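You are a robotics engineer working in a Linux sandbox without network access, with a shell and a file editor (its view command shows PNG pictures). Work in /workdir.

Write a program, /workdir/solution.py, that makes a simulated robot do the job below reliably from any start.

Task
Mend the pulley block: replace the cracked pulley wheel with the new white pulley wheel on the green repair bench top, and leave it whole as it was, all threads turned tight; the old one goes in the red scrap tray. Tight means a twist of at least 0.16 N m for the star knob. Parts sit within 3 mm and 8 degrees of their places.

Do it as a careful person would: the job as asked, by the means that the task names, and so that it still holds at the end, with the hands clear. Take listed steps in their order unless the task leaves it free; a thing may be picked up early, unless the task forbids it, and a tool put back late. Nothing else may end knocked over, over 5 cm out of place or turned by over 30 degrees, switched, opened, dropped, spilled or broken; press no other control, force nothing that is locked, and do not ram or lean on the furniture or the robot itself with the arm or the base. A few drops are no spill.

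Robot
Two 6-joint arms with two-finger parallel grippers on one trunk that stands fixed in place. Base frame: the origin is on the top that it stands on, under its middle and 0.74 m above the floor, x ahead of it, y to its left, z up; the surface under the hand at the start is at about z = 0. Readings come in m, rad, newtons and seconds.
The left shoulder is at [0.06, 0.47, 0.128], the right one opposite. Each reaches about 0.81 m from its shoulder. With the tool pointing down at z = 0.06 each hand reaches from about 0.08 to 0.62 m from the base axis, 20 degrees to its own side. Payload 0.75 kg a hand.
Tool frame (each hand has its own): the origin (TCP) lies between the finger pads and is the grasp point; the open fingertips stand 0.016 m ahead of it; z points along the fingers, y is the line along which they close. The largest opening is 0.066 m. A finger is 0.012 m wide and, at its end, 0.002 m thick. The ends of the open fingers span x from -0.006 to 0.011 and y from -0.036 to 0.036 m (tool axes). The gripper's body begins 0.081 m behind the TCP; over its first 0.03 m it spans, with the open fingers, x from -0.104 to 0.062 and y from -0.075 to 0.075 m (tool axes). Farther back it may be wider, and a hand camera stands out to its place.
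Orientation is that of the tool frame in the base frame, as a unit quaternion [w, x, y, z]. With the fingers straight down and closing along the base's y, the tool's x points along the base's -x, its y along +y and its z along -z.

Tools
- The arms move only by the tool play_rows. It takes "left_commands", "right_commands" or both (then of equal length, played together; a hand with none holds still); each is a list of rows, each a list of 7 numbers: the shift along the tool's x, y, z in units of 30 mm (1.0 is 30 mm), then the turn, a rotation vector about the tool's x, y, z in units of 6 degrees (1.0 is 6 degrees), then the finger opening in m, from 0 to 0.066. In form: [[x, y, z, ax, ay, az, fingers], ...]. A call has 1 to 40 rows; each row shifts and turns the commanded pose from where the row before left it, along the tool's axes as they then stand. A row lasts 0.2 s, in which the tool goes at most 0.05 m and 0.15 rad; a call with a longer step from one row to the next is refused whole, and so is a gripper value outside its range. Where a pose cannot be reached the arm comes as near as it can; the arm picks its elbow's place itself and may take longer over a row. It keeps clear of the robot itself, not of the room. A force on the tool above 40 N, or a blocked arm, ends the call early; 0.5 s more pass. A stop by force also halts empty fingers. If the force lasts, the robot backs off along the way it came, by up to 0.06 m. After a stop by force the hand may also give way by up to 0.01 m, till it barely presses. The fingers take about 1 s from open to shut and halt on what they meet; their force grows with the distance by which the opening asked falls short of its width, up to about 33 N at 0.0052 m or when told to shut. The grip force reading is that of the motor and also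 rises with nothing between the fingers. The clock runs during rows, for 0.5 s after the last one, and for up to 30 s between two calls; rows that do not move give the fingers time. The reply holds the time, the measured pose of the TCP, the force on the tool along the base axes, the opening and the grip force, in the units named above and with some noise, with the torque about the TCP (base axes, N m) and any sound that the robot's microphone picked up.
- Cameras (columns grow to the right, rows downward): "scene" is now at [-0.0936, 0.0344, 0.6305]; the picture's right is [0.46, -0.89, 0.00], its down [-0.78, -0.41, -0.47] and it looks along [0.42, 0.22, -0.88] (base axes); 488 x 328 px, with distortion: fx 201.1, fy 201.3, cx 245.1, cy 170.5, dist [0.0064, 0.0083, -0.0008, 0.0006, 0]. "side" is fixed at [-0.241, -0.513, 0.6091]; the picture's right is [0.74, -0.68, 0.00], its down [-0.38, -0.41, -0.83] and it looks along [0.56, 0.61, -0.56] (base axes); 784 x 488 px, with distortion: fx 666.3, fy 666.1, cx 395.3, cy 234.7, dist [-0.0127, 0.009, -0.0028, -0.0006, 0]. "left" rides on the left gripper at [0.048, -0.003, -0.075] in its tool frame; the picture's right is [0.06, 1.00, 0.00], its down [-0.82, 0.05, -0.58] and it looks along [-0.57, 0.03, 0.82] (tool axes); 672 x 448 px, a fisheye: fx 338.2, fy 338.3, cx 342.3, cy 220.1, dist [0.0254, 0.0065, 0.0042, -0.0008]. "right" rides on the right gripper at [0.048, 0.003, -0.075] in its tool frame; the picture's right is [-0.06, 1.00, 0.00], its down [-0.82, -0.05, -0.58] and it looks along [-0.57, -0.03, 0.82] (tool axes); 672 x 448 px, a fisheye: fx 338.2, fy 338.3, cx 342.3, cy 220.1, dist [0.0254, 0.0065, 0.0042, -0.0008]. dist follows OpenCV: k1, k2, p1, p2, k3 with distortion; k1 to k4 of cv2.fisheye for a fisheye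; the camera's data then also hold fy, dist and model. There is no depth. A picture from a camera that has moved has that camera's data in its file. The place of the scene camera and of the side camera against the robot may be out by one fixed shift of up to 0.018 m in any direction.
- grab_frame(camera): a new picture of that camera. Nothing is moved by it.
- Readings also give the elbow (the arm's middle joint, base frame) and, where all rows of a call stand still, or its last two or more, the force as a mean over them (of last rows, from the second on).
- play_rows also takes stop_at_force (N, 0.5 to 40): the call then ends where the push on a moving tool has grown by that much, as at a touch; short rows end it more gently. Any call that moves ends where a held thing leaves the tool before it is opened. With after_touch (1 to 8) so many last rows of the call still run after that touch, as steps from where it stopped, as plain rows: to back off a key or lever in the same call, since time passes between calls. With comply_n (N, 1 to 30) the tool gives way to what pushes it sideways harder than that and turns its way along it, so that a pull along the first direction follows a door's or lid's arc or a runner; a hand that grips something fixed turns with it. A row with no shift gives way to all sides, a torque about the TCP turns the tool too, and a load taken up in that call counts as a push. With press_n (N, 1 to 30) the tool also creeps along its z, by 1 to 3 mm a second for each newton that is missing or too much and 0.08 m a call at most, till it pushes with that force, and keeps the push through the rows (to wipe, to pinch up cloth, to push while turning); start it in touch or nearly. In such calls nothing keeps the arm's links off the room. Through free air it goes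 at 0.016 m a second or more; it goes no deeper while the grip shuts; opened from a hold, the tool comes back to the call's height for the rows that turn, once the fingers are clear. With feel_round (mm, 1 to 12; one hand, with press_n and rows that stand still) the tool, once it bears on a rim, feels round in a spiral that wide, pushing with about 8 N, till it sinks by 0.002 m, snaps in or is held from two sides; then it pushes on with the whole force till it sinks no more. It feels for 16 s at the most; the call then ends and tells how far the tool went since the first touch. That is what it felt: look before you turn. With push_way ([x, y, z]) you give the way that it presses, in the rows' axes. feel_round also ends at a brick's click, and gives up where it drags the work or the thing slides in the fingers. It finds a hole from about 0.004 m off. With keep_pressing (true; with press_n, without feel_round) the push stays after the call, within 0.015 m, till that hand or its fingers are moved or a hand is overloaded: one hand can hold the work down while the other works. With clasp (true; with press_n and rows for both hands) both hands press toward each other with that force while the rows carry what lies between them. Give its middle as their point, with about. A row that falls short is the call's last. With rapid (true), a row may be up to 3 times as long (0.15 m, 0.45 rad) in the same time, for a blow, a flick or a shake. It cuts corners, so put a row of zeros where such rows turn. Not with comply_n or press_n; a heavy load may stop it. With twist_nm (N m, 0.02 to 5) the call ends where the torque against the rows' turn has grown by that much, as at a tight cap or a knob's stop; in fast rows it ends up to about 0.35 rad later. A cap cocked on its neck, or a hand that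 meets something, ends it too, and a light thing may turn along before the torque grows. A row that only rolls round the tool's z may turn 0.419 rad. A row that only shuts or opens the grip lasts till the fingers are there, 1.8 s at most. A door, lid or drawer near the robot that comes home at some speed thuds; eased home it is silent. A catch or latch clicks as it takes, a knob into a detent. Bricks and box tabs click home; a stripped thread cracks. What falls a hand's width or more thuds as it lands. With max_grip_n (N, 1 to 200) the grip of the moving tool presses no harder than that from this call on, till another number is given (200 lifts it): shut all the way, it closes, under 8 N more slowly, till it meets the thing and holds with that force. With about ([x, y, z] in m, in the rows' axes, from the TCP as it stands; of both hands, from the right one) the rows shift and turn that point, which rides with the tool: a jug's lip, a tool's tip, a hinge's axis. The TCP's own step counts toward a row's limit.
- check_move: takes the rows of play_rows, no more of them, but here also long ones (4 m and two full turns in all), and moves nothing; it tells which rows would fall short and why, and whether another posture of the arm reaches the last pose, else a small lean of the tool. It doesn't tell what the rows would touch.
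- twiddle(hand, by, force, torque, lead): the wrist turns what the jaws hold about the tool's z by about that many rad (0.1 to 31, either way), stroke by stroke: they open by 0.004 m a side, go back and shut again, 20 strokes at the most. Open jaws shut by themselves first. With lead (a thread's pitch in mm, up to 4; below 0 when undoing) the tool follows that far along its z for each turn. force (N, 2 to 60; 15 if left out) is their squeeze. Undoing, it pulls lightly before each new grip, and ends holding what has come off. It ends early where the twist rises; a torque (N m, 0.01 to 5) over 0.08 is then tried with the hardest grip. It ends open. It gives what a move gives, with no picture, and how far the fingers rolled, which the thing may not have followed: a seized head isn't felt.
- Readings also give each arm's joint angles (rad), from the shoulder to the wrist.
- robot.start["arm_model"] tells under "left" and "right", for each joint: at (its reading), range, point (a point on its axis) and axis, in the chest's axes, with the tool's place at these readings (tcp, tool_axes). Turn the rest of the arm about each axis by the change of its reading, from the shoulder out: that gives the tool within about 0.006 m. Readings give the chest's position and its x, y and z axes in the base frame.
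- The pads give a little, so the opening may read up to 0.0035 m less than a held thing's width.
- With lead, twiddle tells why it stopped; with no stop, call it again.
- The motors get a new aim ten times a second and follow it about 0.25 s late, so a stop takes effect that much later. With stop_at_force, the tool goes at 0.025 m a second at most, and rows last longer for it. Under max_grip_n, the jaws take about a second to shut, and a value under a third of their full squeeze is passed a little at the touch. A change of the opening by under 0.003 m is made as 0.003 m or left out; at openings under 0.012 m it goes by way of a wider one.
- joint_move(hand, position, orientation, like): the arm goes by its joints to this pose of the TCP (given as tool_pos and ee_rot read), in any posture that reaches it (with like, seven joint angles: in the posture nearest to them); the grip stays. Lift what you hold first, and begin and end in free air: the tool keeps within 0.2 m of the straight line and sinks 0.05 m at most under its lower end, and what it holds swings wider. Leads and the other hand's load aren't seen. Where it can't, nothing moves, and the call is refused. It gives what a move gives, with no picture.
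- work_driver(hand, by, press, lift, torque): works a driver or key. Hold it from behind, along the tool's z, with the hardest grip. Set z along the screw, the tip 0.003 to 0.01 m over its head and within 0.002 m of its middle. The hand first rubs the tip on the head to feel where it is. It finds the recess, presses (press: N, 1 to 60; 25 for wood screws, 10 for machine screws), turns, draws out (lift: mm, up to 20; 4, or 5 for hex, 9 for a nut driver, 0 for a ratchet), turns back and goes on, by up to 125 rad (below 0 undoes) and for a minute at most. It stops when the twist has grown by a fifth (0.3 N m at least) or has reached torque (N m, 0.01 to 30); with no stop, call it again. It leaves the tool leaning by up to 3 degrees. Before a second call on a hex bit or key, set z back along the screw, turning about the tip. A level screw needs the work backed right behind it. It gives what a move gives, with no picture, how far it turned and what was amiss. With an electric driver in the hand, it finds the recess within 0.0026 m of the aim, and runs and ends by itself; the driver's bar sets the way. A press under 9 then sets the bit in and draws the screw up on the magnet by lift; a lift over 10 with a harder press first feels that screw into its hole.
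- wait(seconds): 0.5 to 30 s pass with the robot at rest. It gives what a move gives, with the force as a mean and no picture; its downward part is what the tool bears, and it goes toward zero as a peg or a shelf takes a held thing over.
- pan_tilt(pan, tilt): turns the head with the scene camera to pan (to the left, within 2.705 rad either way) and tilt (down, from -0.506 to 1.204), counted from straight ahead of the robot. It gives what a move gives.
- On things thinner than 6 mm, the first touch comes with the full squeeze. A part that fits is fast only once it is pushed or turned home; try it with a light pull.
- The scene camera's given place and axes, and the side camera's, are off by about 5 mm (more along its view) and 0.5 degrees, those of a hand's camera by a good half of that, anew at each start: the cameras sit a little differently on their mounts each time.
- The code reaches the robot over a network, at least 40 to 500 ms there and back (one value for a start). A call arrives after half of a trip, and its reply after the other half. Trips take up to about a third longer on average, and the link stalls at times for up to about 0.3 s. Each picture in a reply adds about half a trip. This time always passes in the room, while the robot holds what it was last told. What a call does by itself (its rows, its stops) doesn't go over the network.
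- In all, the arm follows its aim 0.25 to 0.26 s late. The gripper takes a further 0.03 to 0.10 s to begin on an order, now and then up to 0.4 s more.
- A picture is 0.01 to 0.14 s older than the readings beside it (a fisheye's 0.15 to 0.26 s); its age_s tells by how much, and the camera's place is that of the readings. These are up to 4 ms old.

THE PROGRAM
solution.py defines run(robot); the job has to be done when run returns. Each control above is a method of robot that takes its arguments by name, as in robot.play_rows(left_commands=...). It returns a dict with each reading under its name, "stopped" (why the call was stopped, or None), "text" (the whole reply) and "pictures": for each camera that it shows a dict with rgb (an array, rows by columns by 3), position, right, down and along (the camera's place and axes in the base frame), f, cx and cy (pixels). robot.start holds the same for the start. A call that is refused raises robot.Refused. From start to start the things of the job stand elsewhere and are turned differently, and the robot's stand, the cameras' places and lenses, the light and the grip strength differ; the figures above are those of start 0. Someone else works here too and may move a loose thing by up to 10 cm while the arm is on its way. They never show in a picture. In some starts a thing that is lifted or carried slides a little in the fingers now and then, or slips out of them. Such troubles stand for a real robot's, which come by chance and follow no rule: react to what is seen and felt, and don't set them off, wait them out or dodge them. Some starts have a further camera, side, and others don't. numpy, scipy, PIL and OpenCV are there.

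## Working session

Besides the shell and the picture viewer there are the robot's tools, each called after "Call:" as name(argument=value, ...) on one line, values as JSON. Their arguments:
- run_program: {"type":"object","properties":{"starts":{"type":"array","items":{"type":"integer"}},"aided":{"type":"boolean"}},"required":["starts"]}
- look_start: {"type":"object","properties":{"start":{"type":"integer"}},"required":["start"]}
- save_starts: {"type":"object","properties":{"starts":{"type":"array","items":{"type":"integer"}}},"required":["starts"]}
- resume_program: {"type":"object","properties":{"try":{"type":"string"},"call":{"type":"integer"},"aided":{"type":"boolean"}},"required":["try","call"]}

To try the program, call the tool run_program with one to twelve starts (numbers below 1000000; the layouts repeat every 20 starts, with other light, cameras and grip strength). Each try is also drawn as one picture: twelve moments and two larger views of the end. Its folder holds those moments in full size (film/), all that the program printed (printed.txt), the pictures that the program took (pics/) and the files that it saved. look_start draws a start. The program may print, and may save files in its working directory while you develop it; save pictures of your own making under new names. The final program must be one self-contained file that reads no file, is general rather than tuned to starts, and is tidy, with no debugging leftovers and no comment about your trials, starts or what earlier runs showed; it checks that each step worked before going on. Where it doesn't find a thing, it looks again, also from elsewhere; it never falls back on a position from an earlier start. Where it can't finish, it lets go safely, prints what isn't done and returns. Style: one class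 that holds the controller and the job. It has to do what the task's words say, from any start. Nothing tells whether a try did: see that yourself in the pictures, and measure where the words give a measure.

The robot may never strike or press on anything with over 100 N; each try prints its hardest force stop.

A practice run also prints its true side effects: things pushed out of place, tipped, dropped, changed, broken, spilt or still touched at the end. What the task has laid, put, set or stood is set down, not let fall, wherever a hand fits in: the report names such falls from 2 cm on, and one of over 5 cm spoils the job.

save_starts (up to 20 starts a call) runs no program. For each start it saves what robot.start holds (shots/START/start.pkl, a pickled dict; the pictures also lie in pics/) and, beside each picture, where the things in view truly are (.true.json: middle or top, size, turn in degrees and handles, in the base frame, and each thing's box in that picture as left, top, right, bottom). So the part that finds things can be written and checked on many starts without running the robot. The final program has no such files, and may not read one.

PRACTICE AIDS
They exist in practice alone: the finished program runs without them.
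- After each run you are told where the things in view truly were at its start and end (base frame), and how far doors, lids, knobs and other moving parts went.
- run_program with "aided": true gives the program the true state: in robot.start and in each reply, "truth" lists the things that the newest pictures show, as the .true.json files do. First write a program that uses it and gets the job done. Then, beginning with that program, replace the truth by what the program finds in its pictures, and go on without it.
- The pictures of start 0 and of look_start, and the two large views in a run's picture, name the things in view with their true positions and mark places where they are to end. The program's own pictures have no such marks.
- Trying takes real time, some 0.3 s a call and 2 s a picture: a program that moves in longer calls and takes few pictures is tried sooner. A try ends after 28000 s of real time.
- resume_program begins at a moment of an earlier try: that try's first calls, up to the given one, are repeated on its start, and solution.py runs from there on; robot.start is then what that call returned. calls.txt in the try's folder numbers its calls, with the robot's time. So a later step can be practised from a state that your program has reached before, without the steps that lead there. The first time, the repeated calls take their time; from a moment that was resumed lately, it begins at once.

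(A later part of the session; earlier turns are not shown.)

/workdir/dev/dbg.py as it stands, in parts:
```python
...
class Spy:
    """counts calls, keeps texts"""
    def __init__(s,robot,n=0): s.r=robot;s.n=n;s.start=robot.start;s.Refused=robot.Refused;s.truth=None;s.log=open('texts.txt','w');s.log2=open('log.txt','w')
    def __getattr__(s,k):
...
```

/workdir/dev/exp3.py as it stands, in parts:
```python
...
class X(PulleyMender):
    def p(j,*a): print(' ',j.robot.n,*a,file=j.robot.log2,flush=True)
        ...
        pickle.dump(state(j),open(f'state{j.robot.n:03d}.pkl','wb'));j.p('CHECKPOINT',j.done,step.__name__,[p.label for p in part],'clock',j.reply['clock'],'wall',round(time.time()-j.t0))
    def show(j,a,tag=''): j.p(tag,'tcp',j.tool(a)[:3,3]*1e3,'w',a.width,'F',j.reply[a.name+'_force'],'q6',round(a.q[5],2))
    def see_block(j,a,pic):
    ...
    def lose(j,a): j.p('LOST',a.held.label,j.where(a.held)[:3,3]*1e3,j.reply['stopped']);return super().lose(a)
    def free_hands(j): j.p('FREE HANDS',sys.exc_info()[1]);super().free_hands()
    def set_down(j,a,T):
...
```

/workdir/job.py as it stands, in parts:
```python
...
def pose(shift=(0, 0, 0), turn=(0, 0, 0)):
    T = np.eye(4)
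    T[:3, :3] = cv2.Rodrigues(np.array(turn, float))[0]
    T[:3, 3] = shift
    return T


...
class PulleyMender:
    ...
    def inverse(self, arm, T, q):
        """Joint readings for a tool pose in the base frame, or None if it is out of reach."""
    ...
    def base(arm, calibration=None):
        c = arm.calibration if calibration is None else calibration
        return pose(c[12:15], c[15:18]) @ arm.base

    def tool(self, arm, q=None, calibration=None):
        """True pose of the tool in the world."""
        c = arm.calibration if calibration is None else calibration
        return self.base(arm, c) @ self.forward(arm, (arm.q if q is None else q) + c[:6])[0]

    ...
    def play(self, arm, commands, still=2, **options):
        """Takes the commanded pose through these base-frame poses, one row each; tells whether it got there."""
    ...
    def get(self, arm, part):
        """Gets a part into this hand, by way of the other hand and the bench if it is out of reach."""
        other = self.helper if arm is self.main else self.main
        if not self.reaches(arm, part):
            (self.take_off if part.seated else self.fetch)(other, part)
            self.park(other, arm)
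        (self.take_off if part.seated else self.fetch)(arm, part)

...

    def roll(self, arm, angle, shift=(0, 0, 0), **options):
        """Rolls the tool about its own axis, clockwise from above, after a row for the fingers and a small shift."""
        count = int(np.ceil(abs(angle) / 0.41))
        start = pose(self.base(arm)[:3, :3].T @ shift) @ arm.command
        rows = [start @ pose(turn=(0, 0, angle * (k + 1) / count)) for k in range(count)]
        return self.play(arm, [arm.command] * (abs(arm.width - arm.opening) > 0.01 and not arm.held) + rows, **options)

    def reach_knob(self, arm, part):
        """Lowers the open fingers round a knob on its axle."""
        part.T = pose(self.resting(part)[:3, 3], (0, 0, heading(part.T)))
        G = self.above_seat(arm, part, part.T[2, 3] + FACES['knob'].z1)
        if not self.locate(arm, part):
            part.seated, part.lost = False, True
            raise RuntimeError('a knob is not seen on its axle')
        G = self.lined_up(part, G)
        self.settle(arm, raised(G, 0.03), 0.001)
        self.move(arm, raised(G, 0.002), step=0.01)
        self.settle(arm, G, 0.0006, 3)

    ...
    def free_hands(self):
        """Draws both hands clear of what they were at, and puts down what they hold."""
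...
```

```bash
cd /workdir && cat runs/010_start21/log.txt | cut -c1-200 | sed -n 1,175p
```

```text
  5 block right True [ -11.78   -0.22   -0.2    50.9    21.05 -138.92]
  7 block right True [-0.74 -1.45  0.57 -2.27 -0.94 -0.3 ]
  9 block right True [-0.07 -0.07  0.48 -2.65 -0.81 -0.22]
  11 block right True [-0.06  0.04  0.2  -0.57  0.49 -0.16]
  13 block right True [-0.31 -0.2  -0.32 -0.13 -0.5  -0.  ]
  16 block left True [  4.55 -13.35   3.63 -65.     7.69   6.3 ]
  18 block left True [-2.66  7.05  1.86 -5.76 -0.02 -1.92]
  20 block left True [-0.03 -0.14 -0.49  1.26 -1.46 -1.2 ]
  22 block left True [ 0.24  0.12 -0.27  0.7   1.46 -0.06]
  24 block left True [-0.39  0.03 -0.43  0.48 -0.29  0.14]
  24 CHECKPOINT 0 prepare [] clock 52.1 wall 75
  26 locate knob True [  0.46 -43.17  70.63] change [ 0.46 -0.07 -0.37 -2.41] [0.79]
  34 stroke -5.19 True turns 5.23 off [ 0.5   0.11 -3.77] w 0.0332 Fz 7.6 Tz -0.02
  34 FREE HANDS None
  39 locate knob True [  0.84 -43.14  71.96] change [  0.84  -0.04  -0.28 -58.81] [0.82]
  48 stroke -5.24 True turns 4.39 off [-0.6   1.68 -1.9 ] w 0.0347 Fz -1.8 Tz -0.04
  48 FREE HANDS None
  53 locate knob True [  0.17 -42.6   73.33] change [ 0.17  0.5  -0.16  0.04] [0.8]
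  62 stroke -5.25 True turns 3.56 off [ 0.45 -1.69  0.14] w 0.0347 Fz 0.9 Tz -0.06
  64 stroke -5.24 True turns 2.73 off [ 0.38 -0.65 -0.44] w 0.0347 Fz 3.1 Tz -0.04
  64 FREE HANDS None
  69 locate knob True [  0.36 -43.09  75.85] change [  0.36   0.01  -0.13 -21.89] [0.76]
  76 stroke -5.26 True turns 1.90 off [ 0.4  -0.4  -0.65] w 0.0347 Fz 6.6 Tz -0.04
  76 FREE HANDS None
  81 locate knob True [  0.46 -43.81  77.02] change [ 0.46 -0.71 -0.22 14.11] [0.8]
  92 stroke -5.25 True turns 1.06 off [-0.16 -0.22  2.46] w 0.0347 Fz -0.5 Tz -0.05
  94 stroke -5.23 True turns 0.23 off [-0.54 -0.92  3.21] w 0.0347 Fz -0.2 Tz -0.05
  96 stroke -5.24 True turns -0.60 off [-0.51 -0.12  3.1 ] w 0.0347 Fz -1.2 Tz -0.03
  97 gripped knob [-0.36  0.   26.95] tcp [  0.12 -43.99 107.03] w 0.0347 F [-0.1, 1.4, -0.5] q6 2.61
  98 pull error 1.7 F -4.0
  98 fast False
  101 held knob [-1.27  0.08 27.27] change [  0.9    0.08  -0.31  -0.     2.51 -12.69] foot [ 92.35 146.06  38.63] [0.69, 0.79]
  103 set down 0.7 tcp [ 90.48 150.03  28.01] w 0.0347 F [1.1, -0.5, 3.2] q6 -0.1
  107 locate knob True [ 90.54 148.61   0.09] change [-0.84 -0.44  0.09  0.82] [0.79, 0.78, 0.0]
  107 CHECKPOINT 1 lay_aside ['knob'] clock 214.2 wall 325
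  109 locate knob True [ 0.01 42.46 70.78] change [ 0.01 -0.64 -0.22 -4.17] [0.84]
  116 stroke -5.27 True turns 5.21 off [ 0.04  1.37 -3.3 ] w 0.0332 Fz 4.6 Tz -0.07
  116 FREE HANDS None
  121 locate knob True [-0.1  42.87 71.85] change [-0.1  -0.23 -0.41 17.66] [0.8]
  131 stroke -5.25 True turns 4.38 off [ 0.44 -1.1   0.66] w 0.0347 Fz 4.8 Tz -0.01
  133 stroke -5.24 True turns 3.55 off [ 0.13 -1.15  0.36] w 0.0347 Fz 1.9 Tz -0.02
  135 stroke -5.23 True turns 2.72 off [ 0.32 -0.65  0.05] w 0.0347 Fz 1.6 Tz -0.07
  135 FREE HANDS None
  140 locate knob True [ 0.07 42.19 75.71] change [  0.07  -0.91  -0.29 -14.13] [0.85]
  145 stroke -5.26 True turns 1.88 off [ 0.24  2.17 -1.48] w 0.0347 Fz 5.6 Tz -0.01
  145 FREE HANDS None
  150 locate knob True [ 0.15 42.76 77.04] change [ 0.15 -0.34 -0.2  14.65] [0.82]
  156 stroke -5.25 True turns 1.05 off [0.06 1.4  3.42] w 0.0347 Fz 0.9 Tz -0.06
  158 stroke -5.24 True turns 0.22 off [-0.03 -0.06  3.31] w 0.0347 Fz -0.6 Tz -0.05
  160 stroke -5.23 True turns -0.61 off [-0.16  0.54  2.87] w 0.0347 Fz -0.2 Tz -0.02
  161 gripped knob [ 0.48  0.   26.62] tcp [ -0.1   43.49 106.69] w 0.0347 F [-0.6, 1.8, 0.5] q6 2.61
  162 pull error -3.7 F -4.2
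  162 fast False
  165 held knob [ 0.74 -0.1  26.  ] change [ -0.26  -0.1    0.62   0.     2.36 -15.43] foot [  4.85 187.23  38.1 ] [0.64, 0.82]
  167 set down 1.0 tcp [  7.11 184.64  26.97] w 0.0347 F [-1.5, 1.9, 12.6] q6 -0.79
  171 locate knob True [  6.17 184.37   0.16] change [  -0.81   -0.84    0.16 2078.64] [0.83, 0.85]
  171 CHECKPOINT 2 lay_aside ['knob'] clock 351.4 wall 548
  173 plate [0.23 0.39 0.  ] [0.48]
  179 gripped washer [ 3.65  0.   17.07] tcp [  0.95 -46.35  79.07] w 0.0251 F [-1.4, 5.6, 1.3] q6 -0.48
  182 held washer [ 4.1   0.11 16.69] change [-0.45  0.11  0.38 -0.    3.28  0.  ] foot [-89.44 -41.08  37.56] [0.89]
  184 set down -0.1 tcp [-84.86 -42.67  16.62] w 0.0251 F [0.6, -0.8, 5.2] q6 1.26
  188 locate washer True [-89.98 -43.14  -0.62] change [-1.1  -0.65 -0.62 -0.  ] [0.7, 0.69, 0.0]
  188 CHECKPOINT 3 lay_aside ['washer'] clock 377.5 wall 584
  190 plate [ 0.32  1.11 -3.12] [0.66]
  198 gripped washer [ 5.55  0.   23.15] tcp [ 0.43 38.82 85.19] w 0.0248 F [0.6, -0.6, 1.4] q6 -0.56
  201 held washer [ 4.69 -0.01 23.  ] change [ 0.85 -0.01  0.15  0.    2.08  0.  ] foot [-173.64   67.09   36.05] [0.83]
  204 set down -1.4 tcp [-169.05   63.52   21.62] w 0.0248 F [0.0, 4.0, 12.8] q6 0.65
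  208 locate washer True [-173.38   67.     -0.52] change [-1.18  0.2  -0.52 -0.  ] [0.86, 0.85, 0.0, 0.0]
  208 CHECKPOINT 4 lay_aside ['washer'] clock 405.6 wall 615
  210 plate [ 0.39  0.65 -0.57] [0.66]
  219 gripped cover [ 5.74  0.   19.84] tcp [-0.07 -5.06 73.85] w 0.0316 F [-0.6, 1.5, 0.0] q6 -0.51
  222 held cover [ 6.16  0.02 18.71] change [-0.43  0.02  1.13 -0.   -0.37  1.75] foot [-104.13  104.31   41.64] [0.85]
  224 set down 0.1 tcp [-101.26   94.76   18.84] w 0.0316 F [-0.7, 0.3, 9.8] q6 -0.35
  228 locate cover True [-101.59  100.74    0.04] change [  -0.49   -0.21    0.04 3141.18] [0.84, 0.84, 0.41, 0.66]
  228 CHECKPOINT 5 lay_aside ['cover'] clock 432.4 wall 644
  230 plate [0.59 0.82 0.45] [0.81]
  236 gripped spacer [ 4.74  0.   17.12] tcp [  0.82 -47.01  63.12] w 0.0189 F [-1.8, 4.7, 0.9] q6 -0.48
  239 held spacer [ 3.71  0.02 17.17] change [ 1.03  0.02 -0.06  0.    0.81 -0.  ] foot [-171.04  138.15   41.08] [0.88]
  242 set down -1.0 tcp [-174.31  134.15   16.23] w 0.0192 F [-2.2, 2.6, 12.1] q6 -0.14
  246 locate spacer True [-174.44  138.42   -0.67] change [-0.27  0.62 -0.67 -0.  ] [0.95, 0.95, 0.0, 0.0]
  246 CHECKPOINT 6 lay_aside ['spacer'] clock 459.2 wall 677
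  249 plate [0.12 0.5  1.66] [0.68]
  254 gripped cracked wheel [ 3.46  0.   16.35] tcp [  0.23 -39.02  44.32] w 0.057 F [1.3, 3.1, 8.3] q6 -0.43
  257 locate tray True [-116.   -187.94   -0.25] change [-25.69  13.2   -0.25 -95.75] [0.09, 0.91, 0.0]
  259 held cracked wheel [ 3.26 -0.02 15.7 ] change [ 0.2  -0.02  0.65 -0.   -8.66 -0.  ] foot [-116.57 -187.17   47.35] [0.98]
  261 set down 1.3 tcp [-114.11 -184.2    20.97] w 0.057 F [-0.3, -1.7, 11.0] q6 -0.02
  265 locate cracked wheel True [-115.93 -186.6     3.2 ] change [-1.07  0.81 -0.8   0.  ] [0.9, 0.88]
  265 CHECKPOINT 7 scrap ['cracked wheel'] clock 491.6 wall 716
  268 plate [0.47 0.7  0.7 ] [0.86]
  270 locate new wheel True [101.5    6.22   0.57] change [ -5.54  -8.36   0.57 -87.27] [0.15, 0.96, 0.17]
  279 gripped new wheel [ 4.31  0.   17.89] tcp [104.11   2.86  18.48] w 0.0573 F [1.2, 0.2, 4.7] q6 -0.09
  285 held new wheel [ 4.25  0.1  17.32] change [ 0.06  0.1   0.57 -0.    1.69  0.  ] foot [  0.71 -42.29  90.38] [0.97]
  289 threaded 4.3 [0. 0.] tcp [  0.52 -46.64  94.99] w 0.0573 F [1.7, -2.5, 1.7] q6 -0.48
  290 held new wheel [ 4.27  0.1  17.3 ] change [-0.02 -0.    0.02 -0.    0.62  0.  ] foot [  0.61 -42.39  77.68] [0.96]
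  292 set down 1.2 tcp [  0.79 -47.72  46.46] w 0.0573 F [0.1, -0.8, 2.2] q6 -0.48
  296 plate [ 0.23  0.44 -0.3 ] [0.72]
  296 seat share [0.89]
  296 CHECKPOINT 8 put_back ['new wheel'] clock 535.3 wall 770
  298 locate spacer True [-174.2   138.28   -1.05] change [ 0.24 -0.14 -0.38 -0.  ] [1.0, 0.95, 0.0, 0.0]
  306 gripped spacer [ 4.18  0.   17.51] tcp [-172.56  134.43   16.47] w 0.0195 F [-0.6, -2.1, 2.5] q6 0.11
  313 held spacer [ 3.49  0.17 17.62] change [ 0.69  0.17 -0.11 -0.    1.4   0.  ] foot [ -0.69 -43.46  89.94] [0.85]
  320 threaded 5.4 [0. 0.] tcp [ -0.08 -46.33  94.18] w 0.0195 F [3.9, -9.6, -0.3] q6 -0.47
  321 held spacer [ 3.52  0.05 17.62] change [-0.03 -0.11  0.   -0.    1.13  0.  ] foot [ -0.02 -42.8   76.57] [0.91]
  323 set down -0.5 tcp [  0.8  -47.03  63.18] w 0.0195 F [0.6, 0.3, 7.3] q6 -0.47
  327 plate [-0.13  0.54  2.13] [0.78]
  327 seat share [0.61]
  327 CHECKPOINT 9 put_back ['spacer'] clock 573.5 wall 829
  329 locate cover True [-101.67  101.15   -0.35] change [-0.08  0.41 -0.39  1.17] [0.84, 0.84, 0.42, 0.66]
  339 gripped cover [ 5.89  0.   18.74] tcp [-102.11   95.24   18.38] w 0.0316 F [-0.4, 1.3, 0.6] q6 -0.36
  344 held cover [ 5.15  0.02 18.14] change [ 0.73  0.02  0.59  0.   -0.27 -1.52] foot [ 0.36 -1.07 90.48] [0.83]
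  351 threaded 5.8 [0. 0.] tcp [ 0.21 -4.27 94.36] w 0.0316 F [0.6, 0.5, 0.9] q6 -0.51
  352 held cover [ 5.23  0.03 18.16] change [-0.07  0.01 -0.02  0.    3.07  0.94] foot [ 0.2   0.99 76.2 ] [0.84]
  354 set down 0.8 tcp [-0.04 -4.76 73.01] w 0.0316 F [0.1, 0.9, 8.9] q6 -0.51
  358 plate [-0.05  0.28 -0.75] [0.79]
  358 seat share [0.92]
  358 CHECKPOINT 10 put_back ['cover'] clock 610.9 wall 884
  360 locate washer True [-89.3  -42.28  -0.94] change [ 0.68  0.86 -0.32 -0.  ] [0.74, 0.66]
  366 gripped washer [ 3.41  0.   17.65] tcp [-85.49 -41.69  16.69] w 0.0254 F [-0.9, 4.1, 4.4] q6 0.99
  371 held washer [ 2.98  0.06 17.07] change [ 0.43  0.06  0.58  0.    1.45 -0.  ] foot [ -0.22 -42.28  90.48] [0.94]
  374 threaded 5.7 [0. 0.] tcp [  0.28 -46.05  93.41] w 0.0254 F [1.3, -1.9, 2.2] q6 -0.48
  375 held washer [ 3.06  0.05 16.92] change [-0.08 -0.01  0.15  0.    1.17 -0.  ] foot [  0.34 -43.05  76.47] [0.89]
  377 set down 0.1 tcp [  0.22 -45.5   79.06] w 0.0254 F [0.7, -0.2, 7.0] q6 -0.48
  381 plate [ 0.67 -0.01 -0.  ] [0.5]
  381 seat share [0.94]
  381 CHECKPOINT 11 put_back ['washer'] clock 640.4 wall 930
  383 locate washer True [-173.09   67.01   -0.75] change [  0.29   0.01  -0.23 781.51] [0.86, 0.87, 0.0, 0.0]
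  392 gripped washer [ 1.31  0.   17.64] tcp [-172.83   65.23   16.89] w 0.0248 F [0.4, 3.0, -1.0] q6 0.64
  395 held washer [ 0.65  0.07 17.84] change [ 0.66  0.07 -0.19  0.    1.17 -0.  ] foot [-0.34 42.35 91.42] [0.98]
  398 threaded 4.9 [0. 0.] tcp [ 0.67 42.98 94.89] w 0.0248 F [-0.1, -0.5, 2.0] q6 -0.56
  399 held washer [ 0.67  0.08 17.78] change [-0.02  0.01  0.06  0.    2.03 -0.  ] foot [ 0.76 43.63 77.12] [0.99]
  401 set down 0.2 tcp [ 1.01 42.13 79.97] w 0.0248 F [-1.5, 1.7, 5.6] q6 -0.56
  405 plate [-0.12 -0.43  1.94] [0.81]
  405 seat share [0.93]
  405 CHECKPOINT 12 put_back ['washer'] clock 670.5 wall 984
  407 locate knob True [ 90.18 148.75   0.39] change [-0.36  0.14  0.3  -8.88] [0.88, 0.87, 0.0]
  416 gripped knob [ 1.18  0.   25.44] tcp [ 90.23 147.25  25.84] w 0.0347 F [0.8, -0.5, 0.0] q6 -0.11
  423 held knob [ 2.05 -0.04 25.05] change [-0.86 -0.04  0.39  0.    0.53  3.67] foot [  1.04 -44.33  91.41] [0.55, 0.38]
  430 threaded 2.1 [0. 0.] tcp [  0.65 -41.94 104.91] w 0.0347 F [-1.6, 2.3, 8.3] q6 2.6
  431 stroke 5.22 True turns 0.83 off [ -91.24 -191.05   78.72] w 0.0347 Fz 10.2 Tz 0.06
  432 pull error 2.8 F -10.7
  433 pull error -0.7 F -4.2
  433 fast True
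  438 stroke 5.25 True turns 1.66 off [-0.44  0.84 -3.92] w 0.0347 Fz 1.9 Tz 0.05
  440 stroke 5.23 True turns 2.49 off [ 0.32  0.87 -5.98] w 0.0332 Fz 0.6 Tz 0.01
  442 stroke 5.24 True turns 3.32 off [ 0.58  0.65 -5.63] w 0.0332 Fz -0.1 Tz 0.03
  444 stroke 5.24 True turns 4.16 off [ 0.28  1.05 -5.21] w 0.0332 Fz 0.7 Tz 0.08
  446 stroke 5.23 True turns 4.99 off [ 1.11  0.56 -1.87] w 0.0347 Fz 0.2 Tz 0.05
  448 stroke 5.24 True turns 5.82 off [ 0.94 -0.1  -0.79] w 0.0347 Fz 0.2 Tz 0.05
  450 stroke 0.06 True turns 5.83 off [ 0.06 -0.63  0.13] w 0.035 Fz 0.2 Tz 0.01
  451 stroke 0.20 True turns 5.86 off [ 0.07 -0.63  0.12] w 0.035 Fz 0.5 Tz 0.04
  452 stroke 0.20 True turns 5.89 off [ 0.05 -0.58  0.07] w 0.035 Fz 0.4 Tz 0.08
  453 stroke 0.20 True turns 5.92 off [ 0.13 -0.63  0.15] w 0.035 Fz 3.2 Tz 0.05
  454 stroke 0.20 True turns 5.95 off [ 0.03 -0.56  0.09] w 0.035 Fz 0.2 Tz 0.16
  455 stroke 0.06 True turns 5.96 off [-0.1  -0.65  0.12] w 0.035 Fz -1.3 Tz 0.22
  456 stroke 0.04 True turns 5.97 off [-0.07 -0.54  0.  ] w 0.035 Fz 1.2 Tz 0.25
  457 stroke 0.04 True turns 5.97 off [-0.06 -0.55  0.02] w 0.035 Fz 1.2 Tz 0.27
  458 stroke 0.04 True turns 5.98 off [-0.32 -0.33 -0.11] w 0.035 Fz -1.0 Tz 0.29
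  459 stroke 0.04 True turns 5.99 off [-0.34 -0.36 -0.09] w 0.035 Fz 0.6 Tz 0.36
  463 locate knob True [ -0.4  -43.41  70.9 ] change [-0.74  0.13 -0.1  36.53] [0.56]
  463 CHECKPOINT 13 put_back ['knob'] clock 785.3 wall 1241
  465 plate [ 0.96  0.12 -1.15] [0.67]
  467 locate knob True [  6.69 184.36   0.05] change [ 0.52 -0.   -0.1  13.44] [0.83, 0.85, 0.0, 0.0]
  470 gripped knob [-0.74  0.   22.45] tcp [  6.04 184.56  22.51] w 0.0347 F [1.1, -0.1, 3.9] q6 0.25
  475 held knob [-1.14  0.1  22.4 ] change [ 0.4   0.1   0.05 -0.    2.11 -4.1 ] foot [ 1.14 43.43 91.64] [0.65, 0.68]
  482 threaded 1.6 [0. 0.] tcp [  1.01  40.41 102.82] w 0.0347 F [-0.6, -0.1, 6.3] q6 2.62
  483 stroke 5.24 True turns 0.83 off [  -4.73 -142.58   76.72] w 0.0347 Fz 0.5 Tz 0.04
  484 pull error 2.7 F -12.7
  485 pull error -1.6 F -3.5
  485 fast True
  490 stroke 5.24 True turns 1.66 off [-0.84 -0.12  2.77] w 0.0347 Fz -5.4 Tz 0.04
  492 stroke 5.23 True turns 2.50 off [ 0.37 -1.45  6.65] w 0.0347 Fz -1.4 Tz 0.05
  492 FREE HANDS None
  497 locate knob True [-0.13 42.81 76.21] change [  -1.14   -0.41   -0.12 -478.26] [0.83]
  505 stroke 5.23 True turns 3.33 off [ 0.25  0.21 -1.85] w 0.0347 Fz 3.9 Tz 0.01
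  507 stroke 5.25 True turns 4.16 off [-0.87  1.09 -3.66] w 0.0347 Fz 0.7 Tz 0.02
```

```bash
cd /workdir; ls runs/010_start21 | head -20; ls runs/010_start21 | wc -l; sed -n 195,205p runs/010_start21/calls.txt | cut -c1-300; sed -n 188,200p runs/010_start21/texts.txt | cut -c1-300
```

```text
calls.txt
film
film.png
log.txt
look005.pkl
look007.pkl
look009.pkl
look011.pkl
look013.pkl
look016.pkl
look018.pkl
look020.pkl
look022.pkl
look024.pkl
look026.pkl
look039.pkl
look053.pkl
look069.pkl
look081.pkl
look101.pkl
91
195 387.8 s play_rows
196 388.8 s play_rows
197 389.8 s play_rows
198 391.6 s play_rows
199 393.8 s play_rows
200 397.1 s play_rows
201 397.1 s grab_frame
202 399.1 s play_rows
203 400.6 s play_rows
204 401.8 s play_rows
205 402.6 s play_rows
188 grab_frame {'camera': 'left'} t=None stopped=None []
189 play_rows {} t=382.2 stopped=None []
190 grab_frame {'camera': 'left'} t=None stopped=None []
191 play_rows {} t=383.4 stopped=None []
192 play_rows {} t=384.4 stopped=None []
193 play_rows {} t=385.4 stopped=None []
194 play_rows {} t=386.8 stopped=None []
195 play_rows {} t=387.8 stopped=None []
196 play_rows {} t=388.8 stopped=None []
197 play_rows {} t=389.8 stopped=None []
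198 play_rows {'max_grip_n': 20} t=391.6 stopped=None []
199 play_rows {} t=393.8 stopped=None []
200 play_rows {} t=397.1 stopped=None []
```

```bash
cd /workdir && cp job.py dev/job_v4.py && python3 - <<'E'
s=open('job.py').read()
old=s[s.index("    def roll(self, arm, angle"):s.index("    def reach_knob")]
new='''    def roll(self, arm, angle, shift=(0, 0, 0), **options):
        """Rolls the tool about its own axis, clockwise from above, after rows for the fingers and a small shift."""
        count = int(np.ceil(abs(angle) / 0.41))
        start = pose(self.base(arm)[:3, :3].T @ shift) @ arm.command
        rows = [arm.command] * (abs(arm.width - arm.opening) > 0.01 and not arm.held) + [start] * any(shift)
        return self.play(arm, rows + [start @ pose(turn=(0, 0, angle * (k + 1) / count)) for k in range(count)], **options)

'''
s=s.replace(old,new)
open('job.py','w').write(s)
s=open('dev/exp3.py').read()
s=s.replace("    def show(j,a,tag=''):","""    def play(j,a,commands,*k,**o):
        q0=a.q;lead=a.lead.copy();c0=j.inverse(a,a.command,a.q)
        try: return super().play(a,commands,*k,**o)
        finally:
            path=[];q=q0
            for C in commands:
                q=j.inverse(a,C,q if q is not None else a.q);path.append(q)
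            tag=':'.join(sys._getframe(i).f_code.co_name for i in (1,2,3))
            pickle.dump(dict(n=j.robot.n,arm=a.name,q0=q0,c0=c0,path=path,q=a.q,lead=lead,tag=tag,held=a.held and a.held.kind,F=j.reply[a.name+'_force'],M=j.reply[a.name+'_ft_torque'],tool=j.tool(a),still=k[0] if k else o.get('still',2),w=a.width,t=j.reply['clock']),j.robot.jl);j.robot.jl.flush()
    def show(j,a,tag=''):""",1)
s=s.replace("def free_hands(j): j.p('FREE HANDS',sys.exc_info()[1]);","def free_hands(j): j.p('FREE HANDS');")
open('dev/exp3.py','w').write(s)
s=open('dev/dbg.py').read()
s=s.replace("s.log2=open('log.txt','w')","s.log2=open('log.txt','w');s.jl=open('joints.pkl','wb')")
open('dev/dbg.py','w').write(s)
E
python3 -c "import job"
```

```text
(no output)
```

Call:
run_program(starts=[35], aided=true)

```text
start 35: the program ran to its end; ended at 1028 s after 489 calls; force stops 0; side effects: none; picture: runs/012_start35/film.png
truly, at the start (base frame, m): white pulley wheel middle [0.25, 0.0, 0.037], turned -90.0 degrees; white pulley wheel middle [0.115, 0.176, 0.009], turned 48.0 degrees; cover plate middle [0.25, -0.043, 0.058], turned -90.0 degrees; thick washer middle [0.25, 0.0, 0.066], turned -90.0 degrees; thick washer middle [0.25, -0.086, 0.066], turned -90.0 degrees; star knob middle [0.25, 0.0, 0.084], turned -90.0 degrees; star knob middle [0.25, -0.086, 0.084], turned -90.0 degrees; cracked pulley wheel middle [0.25, -0.085, 0.037], turned -90.0 degrees; red scrap tray top [0.256, -0.242, 0.004], turned -92.0 degrees; pulley leaflet middle [0.466, 0.001, 0.133], turned -93.0 degrees; axle plate middle [0.25, -0.043, 0.047], turned -90.0 degrees; tap body middle [0.318, -0.412, 0.032], turned -90.0 degrees; valve stem middle [0.23, -0.388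, 0.041], turned -90.0 degrees; valve stem middle [0.23, -0.433, 0.041], turned -90.0 degrees; red scrap tray middle [0.256, -0.242, 0.016], turned -92.0 degrees; tap body middle [0.318, -0.492, 0.032], turned -90.0 degrees
truly, at the end (base frame, m): brass spacer middle [0.249, 0.0, 0.05], turned -90.0 degrees; white pulley wheel middle [0.25, 0.0, 0.037], turned -90.0 degrees; brass spacer middle [0.25, -0.086, 0.024], turned -90.0 degrees; brass spacer middle [0.249, -0.087, 0.05], turned -90.0 degrees; white pulley wheel middle [0.25, -0.086, 0.037], turned 63.0 degrees; cover plate middle [0.249, -0.043, 0.058], turned -90.0 degrees; thick washer middle [0.25, -0.001, 0.066], turned -104.0 degrees; thick washer middle [0.249, -0.086, 0.066], turned -88.0 degrees; star knob middle [0.25, 0.0, 0.084], turned 165.0 degrees; star knob middle [0.25, -0.086, 0.084], turned -140.0 degrees; cracked pulley wheel middle [0.259, -0.237, 0.013], turned -136.0 degrees; red scrap tray top [0.259, -0.237, 0.004], turned -93.0 degrees; valve stem middle [0.23, -0.388, 0.041], turned -90.0 degrees; tap body middle [0.318, -0.412, 0.032], turned -90.0 degrees; valve stem middle [0.23, -0.433, 0.041], turned -90.0 degrees; black gasket middle [0.23, -0.474, 0.039], turned -90.0 degrees
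truly, parts that move: yellow welcome box lid flap turns from 90 (shut) to 0 (open) degrees: 0 at the start, 0 to 0 on the way, 0 at the end
Trying again, because the fingers did not close on the washer.
end 489 2014
```

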